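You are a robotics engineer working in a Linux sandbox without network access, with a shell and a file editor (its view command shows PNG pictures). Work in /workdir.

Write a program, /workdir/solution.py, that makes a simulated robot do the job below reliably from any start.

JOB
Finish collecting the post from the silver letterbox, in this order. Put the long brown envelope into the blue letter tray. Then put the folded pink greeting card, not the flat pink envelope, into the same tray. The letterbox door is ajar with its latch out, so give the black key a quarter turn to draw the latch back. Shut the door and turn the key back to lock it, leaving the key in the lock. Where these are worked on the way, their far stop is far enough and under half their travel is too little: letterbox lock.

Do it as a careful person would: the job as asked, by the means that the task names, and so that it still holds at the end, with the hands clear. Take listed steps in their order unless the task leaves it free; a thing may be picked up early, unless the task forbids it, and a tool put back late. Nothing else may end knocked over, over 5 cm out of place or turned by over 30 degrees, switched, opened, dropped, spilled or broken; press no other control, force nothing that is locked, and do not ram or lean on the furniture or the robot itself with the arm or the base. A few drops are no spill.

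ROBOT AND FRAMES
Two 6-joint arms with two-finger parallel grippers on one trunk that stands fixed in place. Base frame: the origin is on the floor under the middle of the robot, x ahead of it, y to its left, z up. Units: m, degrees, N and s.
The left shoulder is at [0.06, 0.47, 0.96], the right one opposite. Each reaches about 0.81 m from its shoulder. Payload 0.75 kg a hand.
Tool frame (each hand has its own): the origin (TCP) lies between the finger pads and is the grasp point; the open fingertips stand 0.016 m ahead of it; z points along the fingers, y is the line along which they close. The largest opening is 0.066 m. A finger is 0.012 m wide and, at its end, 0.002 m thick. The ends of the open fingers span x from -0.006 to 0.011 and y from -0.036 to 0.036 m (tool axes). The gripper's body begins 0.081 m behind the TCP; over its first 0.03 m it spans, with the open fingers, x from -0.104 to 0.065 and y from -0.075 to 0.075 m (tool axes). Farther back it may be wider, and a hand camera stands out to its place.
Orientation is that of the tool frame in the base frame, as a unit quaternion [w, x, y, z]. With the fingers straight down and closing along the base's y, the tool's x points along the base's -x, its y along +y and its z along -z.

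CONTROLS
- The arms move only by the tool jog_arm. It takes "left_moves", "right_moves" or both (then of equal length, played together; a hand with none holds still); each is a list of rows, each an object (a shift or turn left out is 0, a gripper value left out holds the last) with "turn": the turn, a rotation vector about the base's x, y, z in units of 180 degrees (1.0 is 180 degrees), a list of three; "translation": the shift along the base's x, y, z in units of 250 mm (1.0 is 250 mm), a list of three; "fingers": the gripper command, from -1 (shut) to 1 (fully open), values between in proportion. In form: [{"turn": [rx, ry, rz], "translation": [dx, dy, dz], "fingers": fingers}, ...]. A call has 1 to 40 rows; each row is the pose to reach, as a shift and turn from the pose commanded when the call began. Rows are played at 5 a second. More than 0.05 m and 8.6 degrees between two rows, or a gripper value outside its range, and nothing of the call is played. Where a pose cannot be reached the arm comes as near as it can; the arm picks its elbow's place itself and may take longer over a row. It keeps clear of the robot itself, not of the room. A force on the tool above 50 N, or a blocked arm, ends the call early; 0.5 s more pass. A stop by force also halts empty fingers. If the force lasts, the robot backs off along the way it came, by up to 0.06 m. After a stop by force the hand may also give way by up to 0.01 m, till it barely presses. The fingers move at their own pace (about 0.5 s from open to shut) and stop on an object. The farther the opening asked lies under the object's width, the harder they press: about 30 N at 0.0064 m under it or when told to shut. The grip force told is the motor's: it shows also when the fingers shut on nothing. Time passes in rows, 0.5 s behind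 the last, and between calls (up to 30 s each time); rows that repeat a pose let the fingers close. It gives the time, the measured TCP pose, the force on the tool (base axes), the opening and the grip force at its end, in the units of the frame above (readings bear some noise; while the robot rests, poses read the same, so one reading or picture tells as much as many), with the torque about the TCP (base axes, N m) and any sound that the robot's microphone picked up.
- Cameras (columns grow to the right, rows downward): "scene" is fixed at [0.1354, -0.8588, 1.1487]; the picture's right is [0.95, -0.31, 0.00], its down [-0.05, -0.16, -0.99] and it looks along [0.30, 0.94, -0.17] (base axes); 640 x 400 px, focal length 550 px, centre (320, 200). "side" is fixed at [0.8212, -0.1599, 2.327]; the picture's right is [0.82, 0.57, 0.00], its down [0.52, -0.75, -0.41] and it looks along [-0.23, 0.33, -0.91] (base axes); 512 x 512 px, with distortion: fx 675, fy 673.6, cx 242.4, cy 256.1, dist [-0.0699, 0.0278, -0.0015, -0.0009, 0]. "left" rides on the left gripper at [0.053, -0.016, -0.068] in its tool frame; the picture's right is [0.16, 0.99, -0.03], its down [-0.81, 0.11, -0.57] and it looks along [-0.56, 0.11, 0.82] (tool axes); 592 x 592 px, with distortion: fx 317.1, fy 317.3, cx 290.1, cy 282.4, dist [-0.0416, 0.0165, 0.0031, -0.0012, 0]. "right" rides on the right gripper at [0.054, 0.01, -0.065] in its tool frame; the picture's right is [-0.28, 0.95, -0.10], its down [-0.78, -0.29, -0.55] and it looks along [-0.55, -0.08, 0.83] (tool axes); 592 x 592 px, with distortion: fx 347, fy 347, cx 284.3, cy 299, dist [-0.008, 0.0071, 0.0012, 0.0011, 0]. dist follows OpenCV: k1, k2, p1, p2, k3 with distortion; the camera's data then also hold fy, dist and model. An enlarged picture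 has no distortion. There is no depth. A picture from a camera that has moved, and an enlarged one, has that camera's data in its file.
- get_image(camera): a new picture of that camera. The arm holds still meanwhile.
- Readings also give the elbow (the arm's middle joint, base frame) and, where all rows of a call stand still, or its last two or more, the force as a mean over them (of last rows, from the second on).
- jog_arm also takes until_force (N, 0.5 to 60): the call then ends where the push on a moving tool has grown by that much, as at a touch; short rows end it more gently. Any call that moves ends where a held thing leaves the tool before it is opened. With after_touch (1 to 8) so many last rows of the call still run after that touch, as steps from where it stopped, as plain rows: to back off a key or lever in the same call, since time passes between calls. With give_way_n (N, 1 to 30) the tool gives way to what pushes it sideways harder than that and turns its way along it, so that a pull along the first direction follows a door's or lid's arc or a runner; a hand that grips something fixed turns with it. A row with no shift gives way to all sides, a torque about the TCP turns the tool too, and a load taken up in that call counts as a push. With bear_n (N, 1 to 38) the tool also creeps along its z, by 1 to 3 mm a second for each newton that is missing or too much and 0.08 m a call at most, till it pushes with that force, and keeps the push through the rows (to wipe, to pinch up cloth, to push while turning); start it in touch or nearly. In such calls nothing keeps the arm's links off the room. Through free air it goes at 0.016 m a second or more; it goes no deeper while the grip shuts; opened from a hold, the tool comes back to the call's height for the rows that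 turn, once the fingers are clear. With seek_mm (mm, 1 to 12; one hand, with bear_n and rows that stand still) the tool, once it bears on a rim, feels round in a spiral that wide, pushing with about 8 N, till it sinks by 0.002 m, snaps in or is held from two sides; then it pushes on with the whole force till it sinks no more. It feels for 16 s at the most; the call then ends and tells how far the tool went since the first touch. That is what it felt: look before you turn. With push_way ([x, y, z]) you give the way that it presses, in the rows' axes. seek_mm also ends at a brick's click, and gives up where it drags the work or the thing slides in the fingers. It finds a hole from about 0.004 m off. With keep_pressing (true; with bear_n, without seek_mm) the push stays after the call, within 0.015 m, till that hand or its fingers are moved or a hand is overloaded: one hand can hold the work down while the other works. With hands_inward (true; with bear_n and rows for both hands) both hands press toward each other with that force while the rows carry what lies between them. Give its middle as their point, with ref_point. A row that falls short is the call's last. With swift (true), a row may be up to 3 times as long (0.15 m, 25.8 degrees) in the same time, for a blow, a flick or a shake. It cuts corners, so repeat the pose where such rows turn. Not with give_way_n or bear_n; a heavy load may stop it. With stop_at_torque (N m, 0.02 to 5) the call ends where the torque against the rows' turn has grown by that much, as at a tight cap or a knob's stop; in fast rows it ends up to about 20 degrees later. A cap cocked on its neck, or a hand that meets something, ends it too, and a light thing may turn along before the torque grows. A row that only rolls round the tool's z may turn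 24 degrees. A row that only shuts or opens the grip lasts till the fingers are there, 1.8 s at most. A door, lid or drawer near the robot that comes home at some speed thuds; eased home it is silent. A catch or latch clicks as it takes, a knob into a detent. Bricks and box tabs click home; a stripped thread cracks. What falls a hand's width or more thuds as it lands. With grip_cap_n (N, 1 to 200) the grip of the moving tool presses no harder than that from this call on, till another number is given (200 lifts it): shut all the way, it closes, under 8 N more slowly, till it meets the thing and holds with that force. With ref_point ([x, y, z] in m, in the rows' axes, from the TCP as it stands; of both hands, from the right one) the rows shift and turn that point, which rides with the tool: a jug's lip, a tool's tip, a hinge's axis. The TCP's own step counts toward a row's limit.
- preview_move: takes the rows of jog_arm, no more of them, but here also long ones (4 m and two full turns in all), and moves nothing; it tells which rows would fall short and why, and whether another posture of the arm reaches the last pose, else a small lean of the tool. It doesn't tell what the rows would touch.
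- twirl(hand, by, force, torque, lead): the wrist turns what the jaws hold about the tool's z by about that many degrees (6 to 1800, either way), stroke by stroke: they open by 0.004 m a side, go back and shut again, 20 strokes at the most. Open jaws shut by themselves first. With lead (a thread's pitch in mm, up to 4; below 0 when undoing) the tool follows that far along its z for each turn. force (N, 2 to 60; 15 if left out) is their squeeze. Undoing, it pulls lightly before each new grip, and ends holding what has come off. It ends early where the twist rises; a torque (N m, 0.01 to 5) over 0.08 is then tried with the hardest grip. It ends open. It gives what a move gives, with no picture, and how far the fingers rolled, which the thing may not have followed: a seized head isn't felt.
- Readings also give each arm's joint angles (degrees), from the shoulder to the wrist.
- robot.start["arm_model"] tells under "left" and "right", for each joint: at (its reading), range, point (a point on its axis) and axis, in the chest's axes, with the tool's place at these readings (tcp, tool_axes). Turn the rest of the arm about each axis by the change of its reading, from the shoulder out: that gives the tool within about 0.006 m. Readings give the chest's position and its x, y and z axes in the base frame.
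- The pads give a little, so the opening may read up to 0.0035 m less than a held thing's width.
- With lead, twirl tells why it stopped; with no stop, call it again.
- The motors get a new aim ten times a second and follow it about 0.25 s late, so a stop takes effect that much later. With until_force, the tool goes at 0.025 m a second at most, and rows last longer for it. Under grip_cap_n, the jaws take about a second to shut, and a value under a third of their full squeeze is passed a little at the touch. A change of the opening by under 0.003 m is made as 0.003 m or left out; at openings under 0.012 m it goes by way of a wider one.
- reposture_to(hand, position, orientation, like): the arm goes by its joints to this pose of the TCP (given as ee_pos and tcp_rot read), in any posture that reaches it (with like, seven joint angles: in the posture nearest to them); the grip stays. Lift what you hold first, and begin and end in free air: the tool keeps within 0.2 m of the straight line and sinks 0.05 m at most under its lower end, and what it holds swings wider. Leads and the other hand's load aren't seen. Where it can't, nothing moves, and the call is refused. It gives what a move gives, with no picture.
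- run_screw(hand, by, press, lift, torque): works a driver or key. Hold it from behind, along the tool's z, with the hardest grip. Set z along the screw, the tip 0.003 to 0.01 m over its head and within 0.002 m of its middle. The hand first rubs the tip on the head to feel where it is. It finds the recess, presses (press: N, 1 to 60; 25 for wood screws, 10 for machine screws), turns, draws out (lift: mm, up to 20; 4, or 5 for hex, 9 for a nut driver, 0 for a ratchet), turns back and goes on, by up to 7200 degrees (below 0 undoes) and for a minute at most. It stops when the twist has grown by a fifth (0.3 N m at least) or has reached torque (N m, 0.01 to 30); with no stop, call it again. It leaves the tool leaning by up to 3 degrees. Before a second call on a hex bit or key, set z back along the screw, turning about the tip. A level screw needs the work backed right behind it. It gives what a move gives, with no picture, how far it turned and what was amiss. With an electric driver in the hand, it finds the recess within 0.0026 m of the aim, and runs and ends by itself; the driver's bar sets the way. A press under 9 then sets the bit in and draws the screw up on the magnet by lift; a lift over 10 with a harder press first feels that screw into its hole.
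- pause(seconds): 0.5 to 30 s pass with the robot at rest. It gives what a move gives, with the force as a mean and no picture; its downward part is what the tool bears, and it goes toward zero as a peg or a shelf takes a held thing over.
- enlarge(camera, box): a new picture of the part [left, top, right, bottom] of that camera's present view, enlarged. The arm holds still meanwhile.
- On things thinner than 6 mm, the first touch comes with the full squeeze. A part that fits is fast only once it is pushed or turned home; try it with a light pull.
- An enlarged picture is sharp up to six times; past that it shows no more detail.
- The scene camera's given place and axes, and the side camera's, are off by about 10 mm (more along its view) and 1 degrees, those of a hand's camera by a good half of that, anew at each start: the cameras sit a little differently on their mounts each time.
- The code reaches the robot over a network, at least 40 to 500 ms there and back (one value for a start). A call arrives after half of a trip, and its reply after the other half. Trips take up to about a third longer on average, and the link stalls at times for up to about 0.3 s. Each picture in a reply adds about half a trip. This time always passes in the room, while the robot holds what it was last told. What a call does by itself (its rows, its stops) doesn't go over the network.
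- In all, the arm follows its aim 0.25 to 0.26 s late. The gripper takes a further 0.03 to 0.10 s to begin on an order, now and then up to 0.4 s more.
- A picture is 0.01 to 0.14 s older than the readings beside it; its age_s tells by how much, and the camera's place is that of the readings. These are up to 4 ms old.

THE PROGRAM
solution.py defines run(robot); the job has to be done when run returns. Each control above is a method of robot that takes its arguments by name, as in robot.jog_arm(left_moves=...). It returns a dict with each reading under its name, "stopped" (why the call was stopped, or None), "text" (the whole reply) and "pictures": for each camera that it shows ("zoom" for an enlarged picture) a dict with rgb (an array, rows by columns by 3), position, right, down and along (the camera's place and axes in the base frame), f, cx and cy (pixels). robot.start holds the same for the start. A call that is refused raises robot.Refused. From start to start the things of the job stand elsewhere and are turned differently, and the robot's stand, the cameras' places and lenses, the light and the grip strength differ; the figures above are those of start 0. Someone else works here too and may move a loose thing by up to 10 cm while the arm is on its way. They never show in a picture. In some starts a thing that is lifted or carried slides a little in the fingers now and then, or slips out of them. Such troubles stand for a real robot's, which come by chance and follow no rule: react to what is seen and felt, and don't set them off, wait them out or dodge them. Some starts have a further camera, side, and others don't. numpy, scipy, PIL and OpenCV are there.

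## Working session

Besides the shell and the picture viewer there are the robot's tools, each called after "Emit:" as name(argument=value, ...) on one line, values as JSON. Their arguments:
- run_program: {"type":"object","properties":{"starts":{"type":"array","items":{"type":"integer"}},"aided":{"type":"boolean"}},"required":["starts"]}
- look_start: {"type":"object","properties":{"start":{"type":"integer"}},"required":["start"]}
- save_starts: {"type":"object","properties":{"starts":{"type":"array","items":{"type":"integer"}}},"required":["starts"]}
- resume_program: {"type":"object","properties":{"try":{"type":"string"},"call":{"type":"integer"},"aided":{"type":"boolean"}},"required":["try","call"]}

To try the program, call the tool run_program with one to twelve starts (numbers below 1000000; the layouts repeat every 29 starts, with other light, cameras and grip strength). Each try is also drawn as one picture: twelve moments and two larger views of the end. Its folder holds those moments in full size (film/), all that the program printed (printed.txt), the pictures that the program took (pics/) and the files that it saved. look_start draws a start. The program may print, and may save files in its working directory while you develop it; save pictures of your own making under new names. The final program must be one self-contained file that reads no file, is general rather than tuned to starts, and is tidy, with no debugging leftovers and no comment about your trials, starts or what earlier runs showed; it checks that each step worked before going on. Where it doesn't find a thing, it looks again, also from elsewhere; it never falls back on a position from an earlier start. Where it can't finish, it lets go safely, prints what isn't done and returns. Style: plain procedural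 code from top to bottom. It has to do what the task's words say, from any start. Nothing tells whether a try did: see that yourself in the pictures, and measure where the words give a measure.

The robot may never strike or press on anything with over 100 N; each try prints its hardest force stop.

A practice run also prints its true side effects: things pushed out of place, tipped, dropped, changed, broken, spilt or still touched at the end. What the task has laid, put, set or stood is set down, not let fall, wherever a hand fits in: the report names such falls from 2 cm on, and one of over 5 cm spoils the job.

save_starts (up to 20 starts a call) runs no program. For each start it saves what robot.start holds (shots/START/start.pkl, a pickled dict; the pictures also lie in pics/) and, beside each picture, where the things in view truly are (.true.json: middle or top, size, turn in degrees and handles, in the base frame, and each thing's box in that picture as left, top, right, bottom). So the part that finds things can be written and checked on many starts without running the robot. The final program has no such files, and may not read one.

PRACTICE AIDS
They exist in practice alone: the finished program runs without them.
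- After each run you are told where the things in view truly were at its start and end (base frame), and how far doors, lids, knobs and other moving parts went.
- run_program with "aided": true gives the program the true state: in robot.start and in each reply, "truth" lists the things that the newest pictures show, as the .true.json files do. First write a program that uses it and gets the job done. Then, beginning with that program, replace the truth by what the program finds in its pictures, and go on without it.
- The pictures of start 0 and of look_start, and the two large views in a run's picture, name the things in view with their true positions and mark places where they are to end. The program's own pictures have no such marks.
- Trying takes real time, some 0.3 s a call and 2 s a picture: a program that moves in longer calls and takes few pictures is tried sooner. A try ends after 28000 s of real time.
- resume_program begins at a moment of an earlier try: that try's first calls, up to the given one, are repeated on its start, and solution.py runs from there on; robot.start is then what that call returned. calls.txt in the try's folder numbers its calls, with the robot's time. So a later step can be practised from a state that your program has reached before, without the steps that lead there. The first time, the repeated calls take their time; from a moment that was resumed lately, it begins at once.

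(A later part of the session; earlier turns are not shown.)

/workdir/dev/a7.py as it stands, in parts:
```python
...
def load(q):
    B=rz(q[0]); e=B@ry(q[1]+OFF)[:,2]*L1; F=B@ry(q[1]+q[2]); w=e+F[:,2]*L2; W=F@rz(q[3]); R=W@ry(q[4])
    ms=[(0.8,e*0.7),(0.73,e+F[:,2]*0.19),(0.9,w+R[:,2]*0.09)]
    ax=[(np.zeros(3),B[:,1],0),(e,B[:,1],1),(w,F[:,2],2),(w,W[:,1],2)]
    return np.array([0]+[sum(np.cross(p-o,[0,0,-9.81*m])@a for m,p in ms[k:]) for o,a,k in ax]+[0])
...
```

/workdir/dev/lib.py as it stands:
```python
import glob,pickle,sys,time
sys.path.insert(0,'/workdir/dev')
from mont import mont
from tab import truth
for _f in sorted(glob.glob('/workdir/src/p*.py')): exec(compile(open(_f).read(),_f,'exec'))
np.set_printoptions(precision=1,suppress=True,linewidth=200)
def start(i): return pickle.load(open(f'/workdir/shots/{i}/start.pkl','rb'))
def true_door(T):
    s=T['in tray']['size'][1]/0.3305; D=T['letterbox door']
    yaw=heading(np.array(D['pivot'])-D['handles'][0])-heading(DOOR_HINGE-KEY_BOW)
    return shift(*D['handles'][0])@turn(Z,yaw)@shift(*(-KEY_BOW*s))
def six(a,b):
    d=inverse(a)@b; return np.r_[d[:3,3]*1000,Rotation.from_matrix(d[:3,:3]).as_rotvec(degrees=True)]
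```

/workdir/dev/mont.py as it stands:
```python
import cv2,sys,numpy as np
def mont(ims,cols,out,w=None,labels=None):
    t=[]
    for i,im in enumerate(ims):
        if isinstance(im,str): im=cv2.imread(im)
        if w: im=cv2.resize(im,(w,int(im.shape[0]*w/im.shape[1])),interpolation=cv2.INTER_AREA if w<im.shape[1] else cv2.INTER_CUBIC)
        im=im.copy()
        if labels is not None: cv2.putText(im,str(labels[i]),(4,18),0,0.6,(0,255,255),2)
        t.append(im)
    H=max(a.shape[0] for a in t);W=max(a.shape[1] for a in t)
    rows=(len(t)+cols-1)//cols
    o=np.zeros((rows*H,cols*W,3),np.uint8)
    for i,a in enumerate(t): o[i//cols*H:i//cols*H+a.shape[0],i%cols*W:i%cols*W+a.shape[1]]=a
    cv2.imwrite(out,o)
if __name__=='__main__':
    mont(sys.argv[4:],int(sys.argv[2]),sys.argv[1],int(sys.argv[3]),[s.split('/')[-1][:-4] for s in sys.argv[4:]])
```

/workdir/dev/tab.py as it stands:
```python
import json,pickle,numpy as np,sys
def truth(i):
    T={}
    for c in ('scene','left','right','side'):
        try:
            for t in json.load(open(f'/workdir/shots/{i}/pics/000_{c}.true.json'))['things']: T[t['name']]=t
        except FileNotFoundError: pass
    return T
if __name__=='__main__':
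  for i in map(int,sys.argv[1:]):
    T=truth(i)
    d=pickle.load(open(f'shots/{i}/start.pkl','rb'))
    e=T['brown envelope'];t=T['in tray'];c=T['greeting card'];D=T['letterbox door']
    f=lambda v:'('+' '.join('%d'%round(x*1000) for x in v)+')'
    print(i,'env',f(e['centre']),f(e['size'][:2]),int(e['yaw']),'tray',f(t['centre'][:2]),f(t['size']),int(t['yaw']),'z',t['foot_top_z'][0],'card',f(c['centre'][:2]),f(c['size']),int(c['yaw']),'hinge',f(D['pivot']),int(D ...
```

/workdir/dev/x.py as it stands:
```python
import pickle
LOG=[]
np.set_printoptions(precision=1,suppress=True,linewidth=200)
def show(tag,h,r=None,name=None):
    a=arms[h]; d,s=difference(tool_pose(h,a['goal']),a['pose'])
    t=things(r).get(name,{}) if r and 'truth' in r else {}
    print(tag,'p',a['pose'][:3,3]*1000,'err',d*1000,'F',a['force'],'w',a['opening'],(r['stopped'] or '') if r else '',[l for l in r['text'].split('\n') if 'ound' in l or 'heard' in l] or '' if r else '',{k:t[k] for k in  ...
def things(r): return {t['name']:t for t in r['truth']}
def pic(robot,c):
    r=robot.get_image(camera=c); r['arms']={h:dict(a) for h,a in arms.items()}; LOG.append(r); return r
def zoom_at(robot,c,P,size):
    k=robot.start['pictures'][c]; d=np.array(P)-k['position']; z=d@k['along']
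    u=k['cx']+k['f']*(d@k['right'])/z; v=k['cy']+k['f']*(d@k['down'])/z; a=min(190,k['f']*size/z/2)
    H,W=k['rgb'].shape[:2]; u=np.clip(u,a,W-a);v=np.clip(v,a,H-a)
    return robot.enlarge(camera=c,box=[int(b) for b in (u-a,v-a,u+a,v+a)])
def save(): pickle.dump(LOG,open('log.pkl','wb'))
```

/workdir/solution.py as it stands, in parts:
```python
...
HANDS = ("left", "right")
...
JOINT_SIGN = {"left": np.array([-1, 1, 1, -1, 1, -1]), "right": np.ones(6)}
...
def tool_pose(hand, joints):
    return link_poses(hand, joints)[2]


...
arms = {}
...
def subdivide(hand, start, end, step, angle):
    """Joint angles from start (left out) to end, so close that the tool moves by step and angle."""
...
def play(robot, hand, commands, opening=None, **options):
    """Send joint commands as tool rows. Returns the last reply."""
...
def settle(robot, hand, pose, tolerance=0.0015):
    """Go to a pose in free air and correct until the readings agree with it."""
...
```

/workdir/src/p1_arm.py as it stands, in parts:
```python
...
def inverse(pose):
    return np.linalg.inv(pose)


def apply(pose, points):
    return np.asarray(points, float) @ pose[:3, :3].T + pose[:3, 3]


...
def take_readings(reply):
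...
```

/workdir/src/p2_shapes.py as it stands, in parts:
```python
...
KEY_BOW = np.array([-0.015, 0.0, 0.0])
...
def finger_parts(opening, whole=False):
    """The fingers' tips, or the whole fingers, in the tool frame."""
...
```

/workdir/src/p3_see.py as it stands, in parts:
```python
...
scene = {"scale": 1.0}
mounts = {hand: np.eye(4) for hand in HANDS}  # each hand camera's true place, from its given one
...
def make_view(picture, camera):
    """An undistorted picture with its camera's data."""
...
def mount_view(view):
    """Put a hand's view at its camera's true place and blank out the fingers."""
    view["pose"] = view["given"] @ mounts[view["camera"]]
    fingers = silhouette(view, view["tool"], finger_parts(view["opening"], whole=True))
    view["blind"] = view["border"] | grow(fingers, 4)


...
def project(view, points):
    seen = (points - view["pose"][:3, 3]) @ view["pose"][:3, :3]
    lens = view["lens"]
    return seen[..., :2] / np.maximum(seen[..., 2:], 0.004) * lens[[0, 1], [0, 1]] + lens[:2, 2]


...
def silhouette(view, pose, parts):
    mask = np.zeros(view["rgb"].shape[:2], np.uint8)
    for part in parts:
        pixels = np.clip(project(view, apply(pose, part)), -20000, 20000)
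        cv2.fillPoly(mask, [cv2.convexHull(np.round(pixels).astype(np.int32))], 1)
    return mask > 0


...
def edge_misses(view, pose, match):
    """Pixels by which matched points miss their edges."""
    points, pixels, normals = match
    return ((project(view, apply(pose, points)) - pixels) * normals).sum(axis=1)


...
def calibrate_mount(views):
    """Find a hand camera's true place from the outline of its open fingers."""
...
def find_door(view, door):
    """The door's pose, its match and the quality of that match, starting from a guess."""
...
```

Emit:
run_program(starts=[17,1], aided=true)

```text
start 17: the program ran to its end; ended at 37 s after 33 calls; force stops 0; side effects: key tipped; key is still touched; letterbox door does not stay where it was left; picture: runs/012_start17/film.png
truly, at the start (base frame, m): brown envelope middle [0.65, 0.167, 1.058], turned -85.0 degrees; in tray middle [0.621, 0.439, 0.784], turned -103.0 degrees; greeting card middle [0.349, -0.098, 0.828], turned -117.0 degrees; letterbox lock middle [0.541, 0.066, 0.9], turned to 0.0 degrees (shut 0.0, open 90.0); letterbox door middle [0.558, 0.135, 0.895], turned to 25.0 degrees (shut 0.0, open 112.0); black key middle [0.528, 0.079, 0.9], turned -20.0 degrees
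truly, at the end (base frame, m): brown envelope middle [0.638, 0.148, 1.058], turned -92.0 degrees; in tray middle [0.621, 0.439, 0.784], turned -103.0 degrees; greeting card middle [0.349, -0.098, 0.828], turned -117.0 degrees; letterbox lock middle [0.58, 0.058, 0.895], turned to 44.8 degrees (shut 0.0, open 90.0); letterbox door middle [0.58, 0.126, 0.895], turned to 6.2 degrees (shut 0.0, open 112.0); black key middle [0.564, 0.066, 0.9], turned -5.0 degrees; letterbox middle [0.637, 0.126, 0.904], turned -90.0 degrees; kitchen roll middle [0.715, -0.14, 0.869], turned 179.0 degrees; rubber stamp middle [0.852, -0.144, 0.791], turned -91.0 degrees
truly, parts that move: letterbox lock turns from 0 (shut) to 90 (open) degrees: 0 at the start, 0 to 44.8 on the way, 44.8 at the end; letterbox door turns from 0 (shut) to 112 (open) degrees: 25 at the start, 6.2 to 25 on the way, 6.2 at the end
gf 25.7
0 0 w 4.8 L 0.2 D 24.5 t 0 Tq -0.02 [-0.6 -0.5  0.6] [0.53, 0.079, 0.9]
0 7 w 4.8 L 0.2 D 17.5 t 0 Tq 0.06 [1.2 1.2 2. ] [0.548, 0.073, 0.9]
0 14 w 4.8 L 0.2 D 11.0 t 0 Tq -0.03 [1.6 1.8 3.7] [0.565, 0.069, 0.9]
15 14 w 4.8 L 0.2 D 10.9 t 0 Tq -0.14 [1.8 1.9 3.4] [0.565, 0.069, 0.9]
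30 14 w 6.8 L 0.2 D 10.1 t 0 Tq -0.35 [2.6 0.8 3.1] [0.566, 0.068, 0.9]
40 14 w 9.2 L 0.3 D 9.4 t 0 Tq -0.47 [0.6 0.9 3.5] [0.564, 0.068, 0.9]
45 14 w 10.5 L 0.6 D 6.2 t 0 Tq -0.63 [2.9 0.9 3.5] [0.566, 0.067, 0.9]
50 14 w 11.6 L 2.4 D 6.2 t 0 Tq -0.66 [1.1 0.2 3.8] [0.564, 0.067, 0.9]
55 14 w 11.6 L 7.0 D 6.2 t 0 Tq -0.6 [ 1.9 -0.7  3.8] [0.565, 0.065, 0.9]
60 14 w 11.6 L 12.5 D 6.2 t 0 Tq -0.6 [ 2.5 -0.8  4.1] [0.566, 0.065, 0.9]
65 14 w 11.2 L 18.3 D 6.2 t 1 Tq -0.59 [ 1.2 -1.   3.1] [0.565, 0.065, 0.9]
70 14 w 10.9 L 23.8 D 6.2 t 0 Tq -0.54 [ 2.1 -0.8  3.8] [0.566, 0.065, 0.9]
80 14 w 10.9 L 34.2 D 6.2 t 0 Tq -0.63 [ 2.6 -0.5  3.4] [0.566, 0.065, 0.9]
90 14 w 10.5 L 44.5 D 6.2 t 0 Tq -0.59 [2.6 0.5 3.3] [0.567, 0.065, 0.9]

start 1: the program ran to its end; ended at 40 s after 31 calls; force stops 0; side effects: the hand isn't clear of letterbox lock; picture: runs/012_start1/film.png
truly, at the start (base frame, m): brown envelope middle [0.663, -0.139, 1.042], turned -96.0 degrees; in tray middle [0.472, 0.233, 0.773], turned 60.0 degrees; greeting card middle [0.385, -0.301, 0.817], turned -12.0 degrees; letterbox lock middle [0.538, -0.216, 0.887], turned to 0.0 degrees (shut 0.0, open 90.0); letterbox door middle [0.567, -0.153, 0.882], turned to 25.0 degrees (shut 0.0, open 112.0); black key middle [0.528, -0.2, 0.887], turned -31.0 degrees; letterbox middle [0.649, -0.169, 0.891], turned -96.0 degrees
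truly, at the end (base frame, m): brown envelope middle [0.667, -0.146, 1.042], turned -93.0 degrees; in tray middle [0.472, 0.233, 0.773], turned 60.0 degrees; greeting card middle [0.385, -0.301, 0.817], turned -12.0 degrees; letterbox lock middle [0.574, -0.235, 0.886], turned to 10.5 degrees (shut 0.0, open 90.0); letterbox door middle [0.583, -0.167, 0.882], turned to 6.2 degrees (shut 0.0, open 112.0); black key middle [0.56, -0.224, 0.887], turned -11.0 degrees; letterbox middle [0.638, -0.174, 0.891], turned -97.0 degrees; rubber stamp middle [0.689, -0.392, 0.78], turned -140.0 degrees; pen pot middle [0.77, -0.007, 0.787], turned 31.0 degrees; ink pad middle [0.548, -0.572, 0.748], turned -104.0 degrees
truly, parts that move: letterbox lock turns from 0 (shut) to 90 (open) degrees: 0 at the start, 0 to 10.5 on the way, 10.5 at the end; letterbox door turns from 0 (shut) to 112 (open) degrees: 25 at the start, 6.2 to 26.9 on the way, 6.2 at the end
gf 32.4
0 0 w 4.7 L 0.5 D 23.6 t 0 Tq -0.03 [-0.5 -2.  -2.5] [0.527, -0.205, 0.887]
0 7 w 4.7 L 0.5 D 17.4 t 1 Tq 0.03 [-0.6 -2.  -0.2] [0.543, -0.215, 0.889]
0 14 w 4.7 L 0.5 D 9.5 t 1 Tq 0.05 [ 0.5 -0.8 -1.5] [0.562, -0.222, 0.889]
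15 14 w 4.7 L 0.5 D 10.0 t 2 Tq -0.36 [2.3 0.7 2.6] [0.565, -0.222, 0.892]
30 14 w 6.2 L 0.5 D 9.3 t 1 Tq -0.68 [ 0.3 -1.3 -0.4] [0.562, -0.223, 0.889]
40 14 w 6.8 L 9.5 D 8.8 t 2 Tq -0.6 [0.4 1.8 3. ] [0.563, -0.221, 0.891]
45 14 w 7.1 L 10.5 D 7.0 t 1 Tq -0.37 [-0.1  3.6  3.5] [0.562, -0.222, 0.889]
50 14 w 6.8 L 10.5 D 7.1 t 0 Tq -0.26 [-1.9  3.2  3.1] [0.56, -0.223, 0.887]
55 14 w 6.5 L 10.5 D 6.8 t 0 Tq -0.31 [-1.4  4.8  3.8] [0.561, -0.224, 0.887]
60 14 w 0.0 L 10.5 D 6.2 t 0 Tq -0.08 [-0.  0.  0.] [0.562, -0.224, 0.887]
```

View /workdir/tmp/m.png

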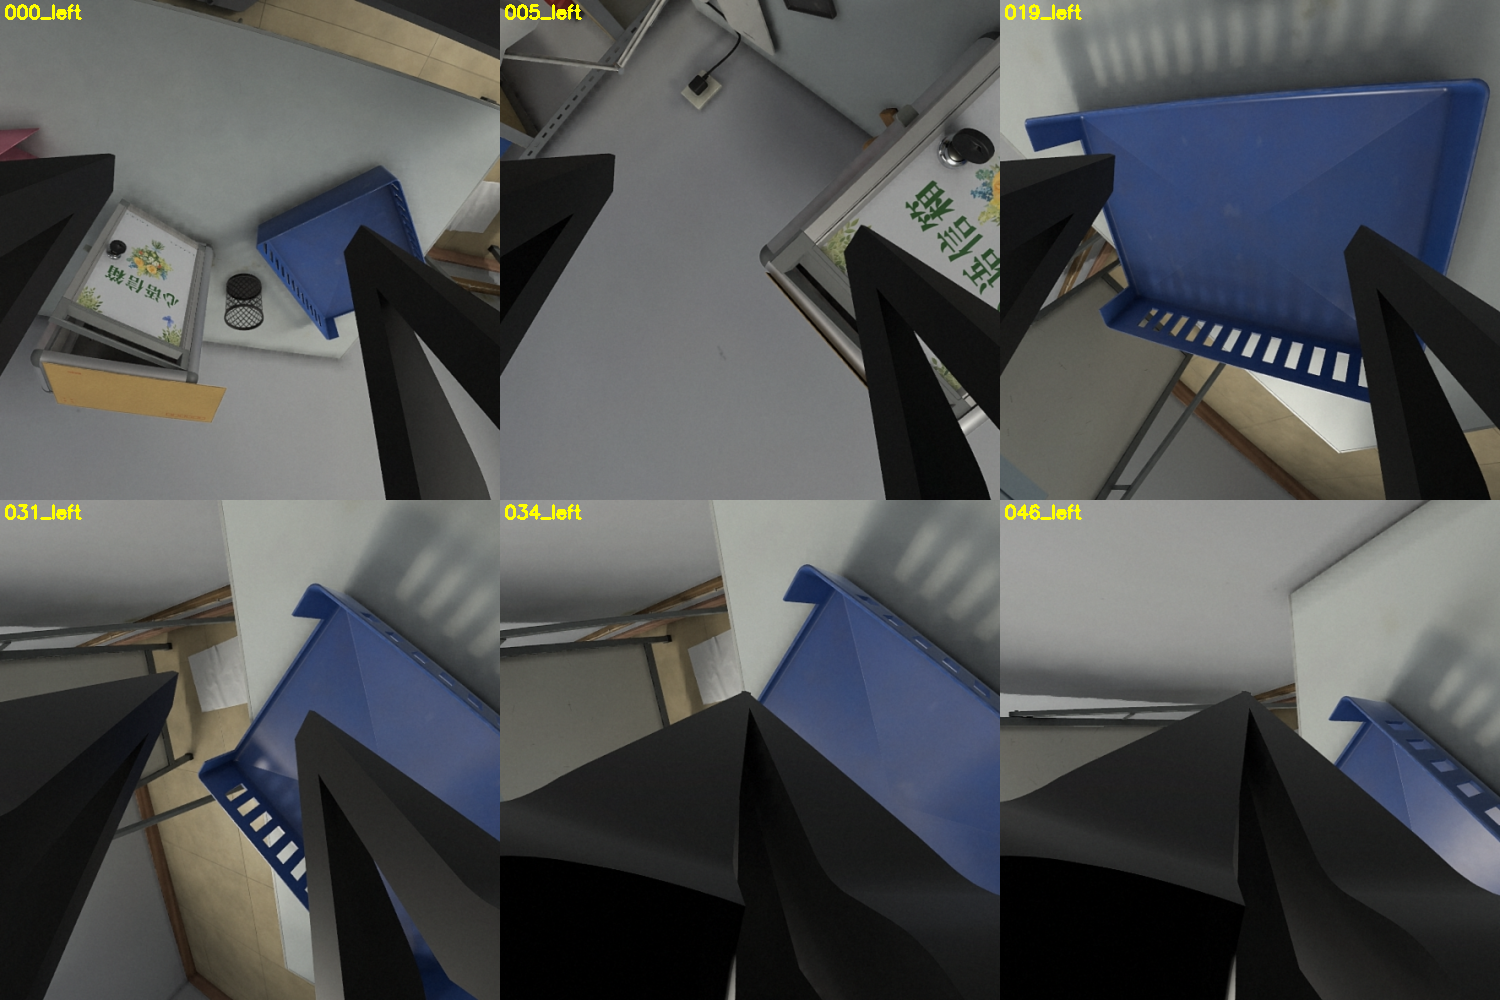

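```bash
cd /workdir && head -8 runs/011_start33/calls.txt | cut -c1-400; python3 - <<'E'
import pickle,sys
sys.path.insert(0,'dev')
from lib import *
L=pickle.load(open('runs/011_start33/log.pkl','rb'))
S=start(33); print(S['left_joint angles'],S['left_ee_pos'])
import json; print(json.load(open('runs/011_start33/pics/005_left.json')))
E
python3 dev/mont.py tmp/m.png 5 380 $(ls runs/012_start1/pics/0*_left.png | tail -n +3) $(ls runs/012_start17/pics/0*_left.png | tail -n 5)
```

```text
1 3.1 s jog_arm
2 10.1 s jog_arm
3 12.6 s jog_arm
4 12.8 s get_image
5 15.8 s jog_arm
6 18.8 s jog_arm
7 22.9 s jog_arm
8 24.9 s jog_arm
[59.7, 11.1, 0.0, 65.4, 0.0, 104.2, 59.7] [0.2647, 0.1197, 1.1132]
{'position': [0.3329, 0.0229, 0.9473], 'right': [0.2457, 0.6254, -0.7406], 'down': [0.1632, 0.7265, 0.6676], 'along': [0.9555, -0.2849, 0.0764], 'f': 359.1, 'cx': 287.5, 'cy': 282.6, 'fy': 358.2, 'dist': [-0.0761, 0.0134, -0.0014, 0.0003, 0], 'model': 'radial', 'age_s': 0.024}
```

View /workdir/tmp/m.png

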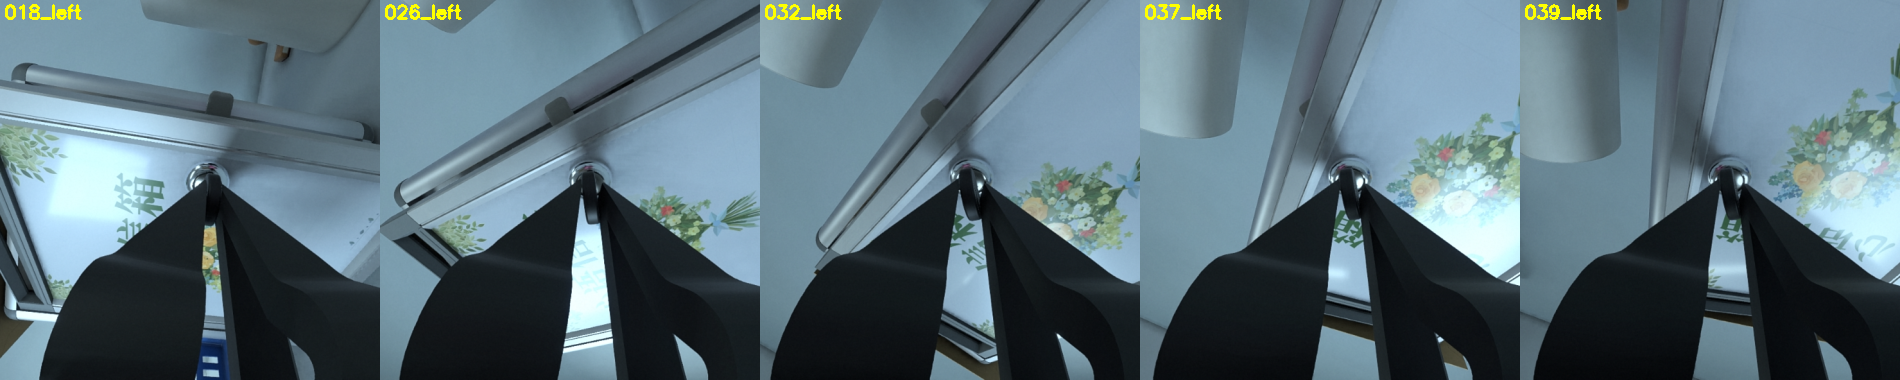

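```bash
cd /workdir && python3 - <<'E'
import pickle,sys
sys.path.insert(0,'dev')
from lib import *
S=start(33); print(S['right_joint angles'],S['right_ee_pos'])
E
python3 dev/mont.py tmp/m.png 4 480 $(ls runs/012_start1/pics/0*_right.png | tail -n 4)
```

```text
[61.0, 22.4, 0.0, 53.2, 0.1, 105.2, 60.9] [0.2815, -0.0703, 1.0895]
```

View /workdir/tmp/m.png

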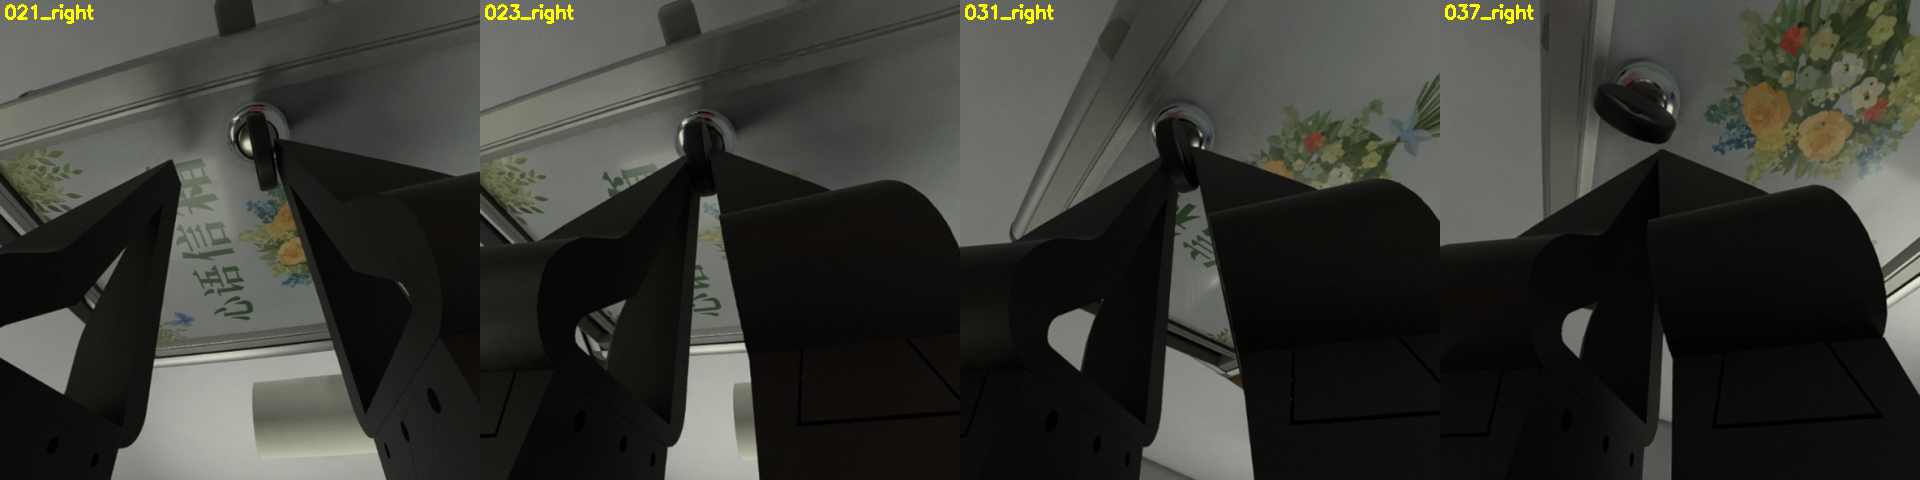

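```bash
cd /workdir && ls runs/012_start1/pics | grep right.png; cat > dev/a9.py <<'E'
from lib import *
import json
run='runs/012_start1'; h='right'
S=start(1); take_readings(S); T=truth(1); scene['scale']=s=T['in tray']['size'][1]/0.3305
L=pickle.load(open(run+'/log.pkl','rb'))
V=[make_view(S['pictures'][h],h)]
cam_in_tool=inverse(V[0]['tool'])@V[0]['given']
def load(n,op=0.066):
    p=json.load(open(f'{run}/pics/{n}_{h}.json')); p['rgb']=cv2.imread(f'{run}/pics/{n}_{h}.png')[...,::-1]
    v=make_view(p,'scene'); v['camera']=h; v['tool']=v['given']@inverse(cam_in_tool); v['opening']=op; mount_view(v); return v
names=sorted(f.split('/')[-1][:3] for f in glob.glob(f'{run}/pics/*_{h}.png'))[1:4]
V.append(load(names[0])); print(calibrate_mount(V),six(np.eye(4),mounts[h]))
V+= [load(names[1]),load(names[2],L[0]['arms'][h]['opening'])]
door=true_door(T); ims=[]
for v in V[1:]:
    d0=door
    door,m,q=find_door(v,door); print(q,six(true_door(T),door),np.abs(edge_misses(v,door,m)).mean(),'bow in tool',apply(inverse(v['tool'])@door,KEY_BOW*s)*1000)
    im=v['rgb'].copy()
    for c in cv2.findContours(silhouette(v,v['tool'],finger_parts(v['opening'])).astype(np.uint8),cv2.RETR_LIST,1)[0]: cv2.polylines(im,[c],True,(255,0,0))
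    for d,col in ((d0,(0,0,255)),(door,(0,255,0))):
        a=np.radians(np.arange(0,360,20)); P=(KEY_BOW+0.0112*np.c_[np.cos(a),np.sin(a),0*a])*s
        cv2.polylines(im,[project(v,apply(d,P)).round().astype(np.int32)],True,col)
    ims.append(im)
mont(ims,3,'tmp/m.png',592)
E
PYTHONPATH=dev python3 dev/a9.py
```

```text
000_right.png
005_right.png
012_right.png
021_right.png
023_right.png
031_right.png
037_right.pngTraceback (most recent call last):
  File "/workdir/dev/a9.py", line 1, in <module>
    from lib import *
  File "/workdir/dev/lib.py", line 3, in <module>
    from mont import mont
  File "/workdir/dev/mont.py", line 1, in <module>
    import cv2,sys,numpy as np
ModuleNotFoundError: No module named 'cv2'
```

View /workdir/tmp/m.png

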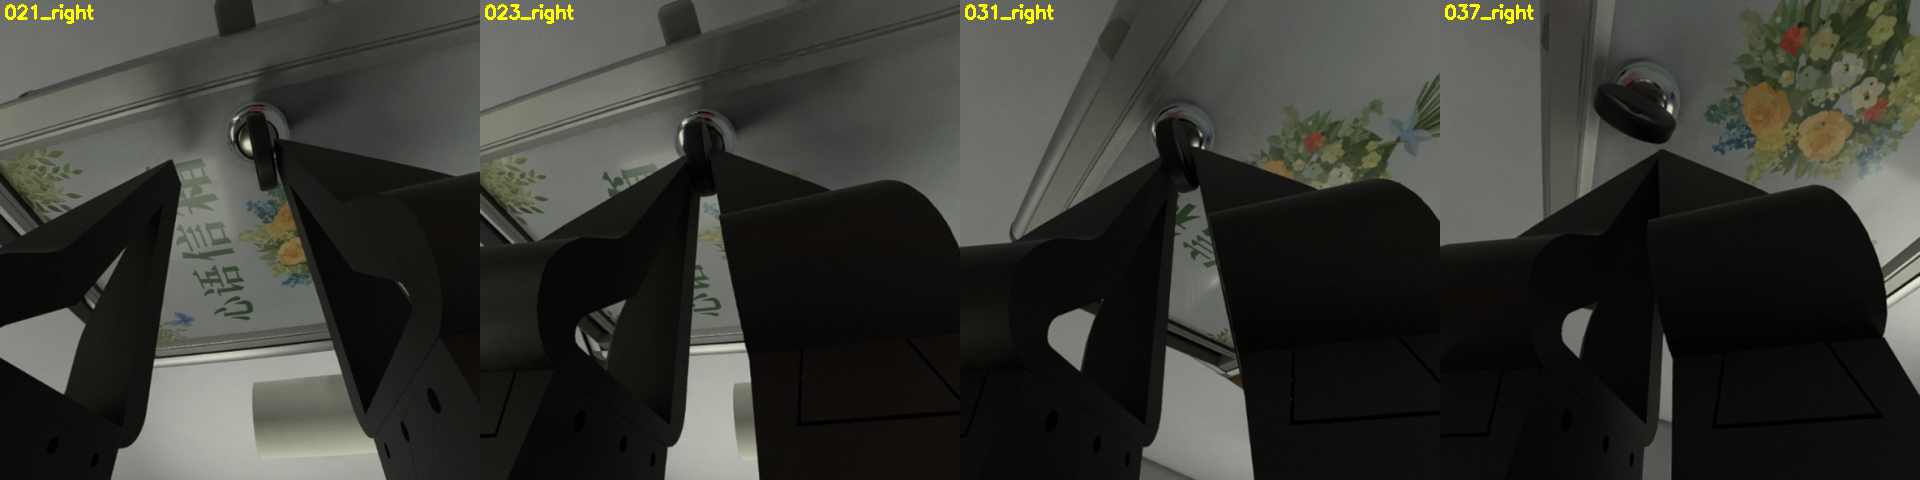

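```bash
cd /workdir && python3 dev/a9.py
```

```text
1.0 [-8.  10.   2.2 -0.  -0.1 -0.2]
0.8752307540266265 [-9.6  7.5 10.4  1.5 -1.6  1.6] 0.11016707684609664 bow in tool [-7.1 -7.8 64.9]
0.8789268134725168 [-9.3  7.8  9.7  1.6 -1.6  1.7] 0.15238002115327676 bow in tool [ 4.6 -0.  47.8]
0.7977616862403734 [-11.9   6.1   9.1   1.2  -0.2   0.4] 1.3229145116172727 bow in tool [ 6.3 11.1  8.6]
```

View /workdir/tmp/m.png

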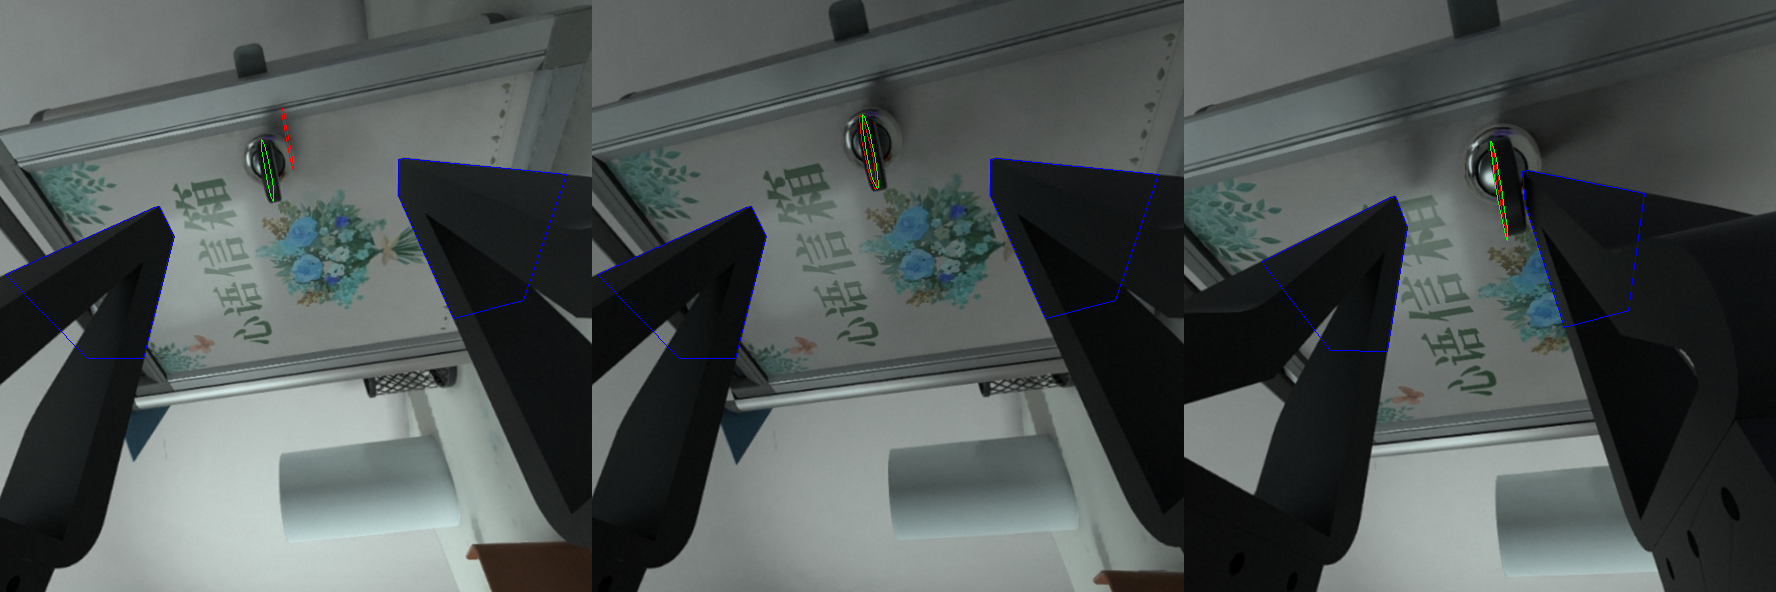

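```bash
cd /workdir
cat > dev/e11.py <<'E'
def run(robot):
    take_readings(robot.start); D=[]
    def rep(h,q):
        P=tool_pose(h,q); x,y,z,w=Rotation.from_matrix(P[:3,:3]).as_quat()
        r=robot.reposture_to(hand=h,position=P[:3,3].tolist(),orientation=[w,x,y,z],like=np.insert(q*JOINT_SIGN[h],2,0).tolist())
        take_readings(r); arms[h].update(aim=P,aim_joints=q); D.append(('rep',h,q,arms[h]['joints'],r[h+'_joint angles'],r['t'])); return r
    def go(h,q,tag,**k):
        r=play(robot,h,subdivide(h,arms[h]['aim_joints'],q,0.04,7),**k); D.append((tag,h,q,arms[h]['joints'],r[h+'_joint angles'],r['t']))
        if r['stopped']: print(r['stopped'])
        return r
    for h in HANDS:
        q=arms[h]['joints'].copy(); r=rep(h,q)
    print(r['text'][:300])
    for h in HANDS: go(h,np.array([0,-15,95,0,80,0.]),'park')
    for h in HANDS:
        for q in ([0,-15,95,0,80,0],[0,10,85,20,70,30],[0,25,75,-30,80,-60],[0,10,125,-40,-50,-50],[0,35,120,40,-70,50],[0,-25,135,60,-30,90],[0,20,70,60,30,90],[0,30,50,10,95,0]):
            q=np.array(q,float)
            for d in (-5,0,0.3,0.6,0.7,0.3,-0.1,-0.5,-0.9,-1.4,-1.9,-2.4,-2.9,-3.0,-3.1,-5,0):
                go(h,q+d,d)
        go(h,np.array([0,-15,95,0,80,0.]),'park')
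    h='left'; q=np.array([0,20,80,20,70,30.]); go(h,q+5,'a'); go(h,q,'b')
    r=go(h,q-8,'stop',until_force=0.5)
    q=arms[h]['joints'].copy(); go(h,q,'hold'); go(h,q-6,'c'); go(h,q,'d'); rep(h,q); go(h,q-6,'c'); go(h,q,'d')
    pickle.dump(D,open('D.pkl','wb'))
E
cat src/p1* dev/x.py dev/e11.py > solution.py
```

```text
(no output)
```

Emit:
run_program(starts=[9,5,7], aided=true)

```text
start 9: the program ran to its end; ended at 372 s after 287 calls; force stops 0; side effects: none; picture: runs/013_start9/film.png
truly, at the start (base frame, m): brown envelope middle [0.626, 0.03, 0.943], turned -90.0 degrees; in tray middle [0.419, 0.305, 0.701], turned -82.0 degrees; greeting card middle [0.412, -0.146, 0.74], turned -32.0 degrees; letterbox lock middle [0.521, -0.048, 0.804], turned to 0.0 degrees (shut 0.0, open 90.0); letterbox door middle [0.542, 0.011, 0.799], turned to 25.0 degrees (shut 0.0, open 112.0); black key middle [0.511, -0.035, 0.803], turned -25.0 degrees; letterbox middle [0.617, 0.004, 0.806], turned -90.0 degrees
truly, at the end (base frame, m): brown envelope middle [0.626, 0.03, 0.943], turned -90.0 degrees; in tray middle [0.419, 0.305, 0.701], turned -82.0 degrees; greeting card middle [0.412, -0.146, 0.74], turned -32.0 degrees; letterbox lock middle [0.521, -0.048, 0.804], turned to 0.0 degrees (shut 0.0, open 90.0); letterbox door middle [0.542, 0.011, 0.799], turned to 25.0 degrees (shut 0.0, open 112.0); desk calendar middle [0.765, 0.423, 0.731], turned -43.0 degrees
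truly, parts that move: letterbox lock turns from 0 (shut) to 90 (open) degrees: 0 at the start, 0 to 0 on the way, 0 at the end; letterbox door turns from 0 (shut) to 112 (open) degrees: 25 at the start, 25 to 25 on the way, 25 at the end; letter scale tare button slides from 0 (shut) to 2 (open) mm: -0 at the start, -0 to -0 on the way, -0 at the end; top drawer slides from 0 (shut) to 353 (open) mm: 0 at the start, 0 to 0 on the way, 0 at the end
t: 2.0
left_ee_pos: [0.3161, 0.1603, 1.0498]
left_tcp_rot: [-0.004, 0.0, 1.0, 0.005]
left_contact_force: [-0.4, -0.5, 4.0]
left_wrist_torque: [0.03, -0.09, -0.02]
left_grip_width: 0.0661
left_grip_force: 0.1
left_joint angles: [50.4, 8.8, 0.0, 80.8, 0.0, 91.2, 50.3]
left_elbow: [0.127, 0.389, 1.2471
stopped in row 1 (left hand): the force on the tool changed by as much as was asked; the commanded pose now lies on the row's line, as far along as the tool got

start 5: the program ran to its end; ended at 299 s after 287 calls; force stops 0; side effects: none; picture: runs/013_start5/film.png
truly, at the start (base frame, m): brown envelope middle [0.66, 0.051, 0.965], turned -87.0 degrees; in tray middle [0.394, 0.347, 0.715], turned -154.0 degrees; greeting card middle [0.488, -0.205, 0.755], turned 130.0 degrees; letterbox lock middle [0.556, -0.035, 0.821], turned to 0.0 degrees (shut 0.0, open 90.0); letterbox door middle [0.574, 0.027, 0.816], turned to 25.0 degrees (shut 0.0, open 112.0); black key middle [0.545, -0.023, 0.821], turned -22.0 degrees
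truly, at the end (base frame, m): brown envelope middle [0.66, 0.051, 0.965], turned -87.0 degrees; in tray middle [0.394, 0.347, 0.715], turned -154.0 degrees; greeting card middle [0.488, -0.205, 0.755], turned 130.0 degrees; letterbox lock middle [0.556, -0.035, 0.821], turned to 0.0 degrees (shut 0.0, open 90.0); letterbox door middle [0.574, 0.027, 0.816], turned to 25.0 degrees (shut 0.0, open 112.0); kitchen roll middle [0.748, 0.273, 0.788], turned 149.0 degrees
truly, parts that move: letterbox lock turns from 0 (shut) to 90 (open) degrees: 0 at the start, 0 to 0 on the way, 0 at the end; letterbox door turns from 0 (shut) to 112 (open) degrees: 25 at the start, 25 to 25 on the way, 25 at the end; letter scale tare button slides from 0 (shut) to 2 (open) mm: -0 at the start, -0 to -0 on the way, -0 at the end; top drawer slides from 0 (shut) to 365 (open) mm: 0 at the start, 0 to 0 on the way, 0 at the end
t: 1.6
left_ee_pos: [0.2693, 0.1078, 1.0706]
left_tcp_rot: [-0.003, 0.001, 1.0, 0.006]
left_contact_force: [-0.1, 0.3, 3.6]
left_wrist_torque: [-0.06, -0.07, 0.01]
left_grip_width: 0.0659
left_grip_force: 0.1
left_joint angles: [60.0, 12.4, 0.0, 71.8, 0.1, 96.6, 59.8]
left_elbow: [0.1212, 0.364, 1.2
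stopped in row 1 (left hand): the force on the tool changed by as much as was asked; the commanded pose now lies on the row's line, as far along as the tool got

start 7: the program ran to its end; ended at 379 s after 287 calls; force stops 0; side effects: none; picture: runs/013_start7/film.png
truly, at the start (base frame, m): brown envelope middle [0.617, 0.094, 0.929], turned -85.0 degrees; in tray middle [0.424, 0.383, 0.69], turned -68.0 degrees; greeting card middle [0.399, -0.038, 0.728], turned -110.0 degrees; letterbox lock middle [0.521, 0.008, 0.792], turned to 0.0 degrees (shut 0.0, open 90.0); letterbox door middle [0.536, 0.068, 0.787], turned to 25.0 degrees (shut 0.0, open 112.0); black key middle [0.51, 0.019, 0.791], turned -20.0 degrees; letterbox middle [0.611, 0.068, 0.795], turned -85.0 degrees
truly, at the end (base frame, m): brown envelope middle [0.617, 0.094, 0.929], turned -85.0 degrees; in tray middle [0.424, 0.383, 0.69], turned -68.0 degrees; greeting card middle [0.399, -0.038, 0.728], turned -110.0 degrees; letterbox lock middle [0.521, 0.008, 0.792], turned to 0.0 degrees (shut 0.0, open 90.0); letterbox door middle [0.536, 0.068, 0.787], turned to 25.0 degrees (shut 0.0, open 112.0); kitchen roll middle [0.725, 0.227, 0.766], turned -5.0 degrees
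truly, parts that move: letterbox lock turns from 0 (shut) to 90 (open) degrees: 0 at the start, 0 to 0 on the way, 0 at the end; letterbox door turns from 0 (shut) to 112 (open) degrees: 25 at the start, 25 to 25 on the way, 25 at the end; top drawer slides from 0 (shut) to 350 (open) mm: 0 at the start, 0 to 0 on the way, 0 at the end
t: 2.0
left_ee_pos: [0.3555, 0.2208, 1.0615]
left_tcp_rot: [-0.004, 0.001, 1.0, 0.004]
left_contact_force: [0.8, -0.6, 4.2]
left_wrist_torque: [0.03, -0.02, 0.01]
left_grip_width: 0.0659
left_grip_force: 0.1
left_joint angles: [40.1, 5.7, 0.0, 82.6, 0.0, 92.4, 40.0]
left_elbow: [0.1282, 0.4121, 1.25
stopped in row 1 (left hand): the force on the tool changed by as much as was asked; the commanded pose now lies on the row's line, as far along as the tool got
```

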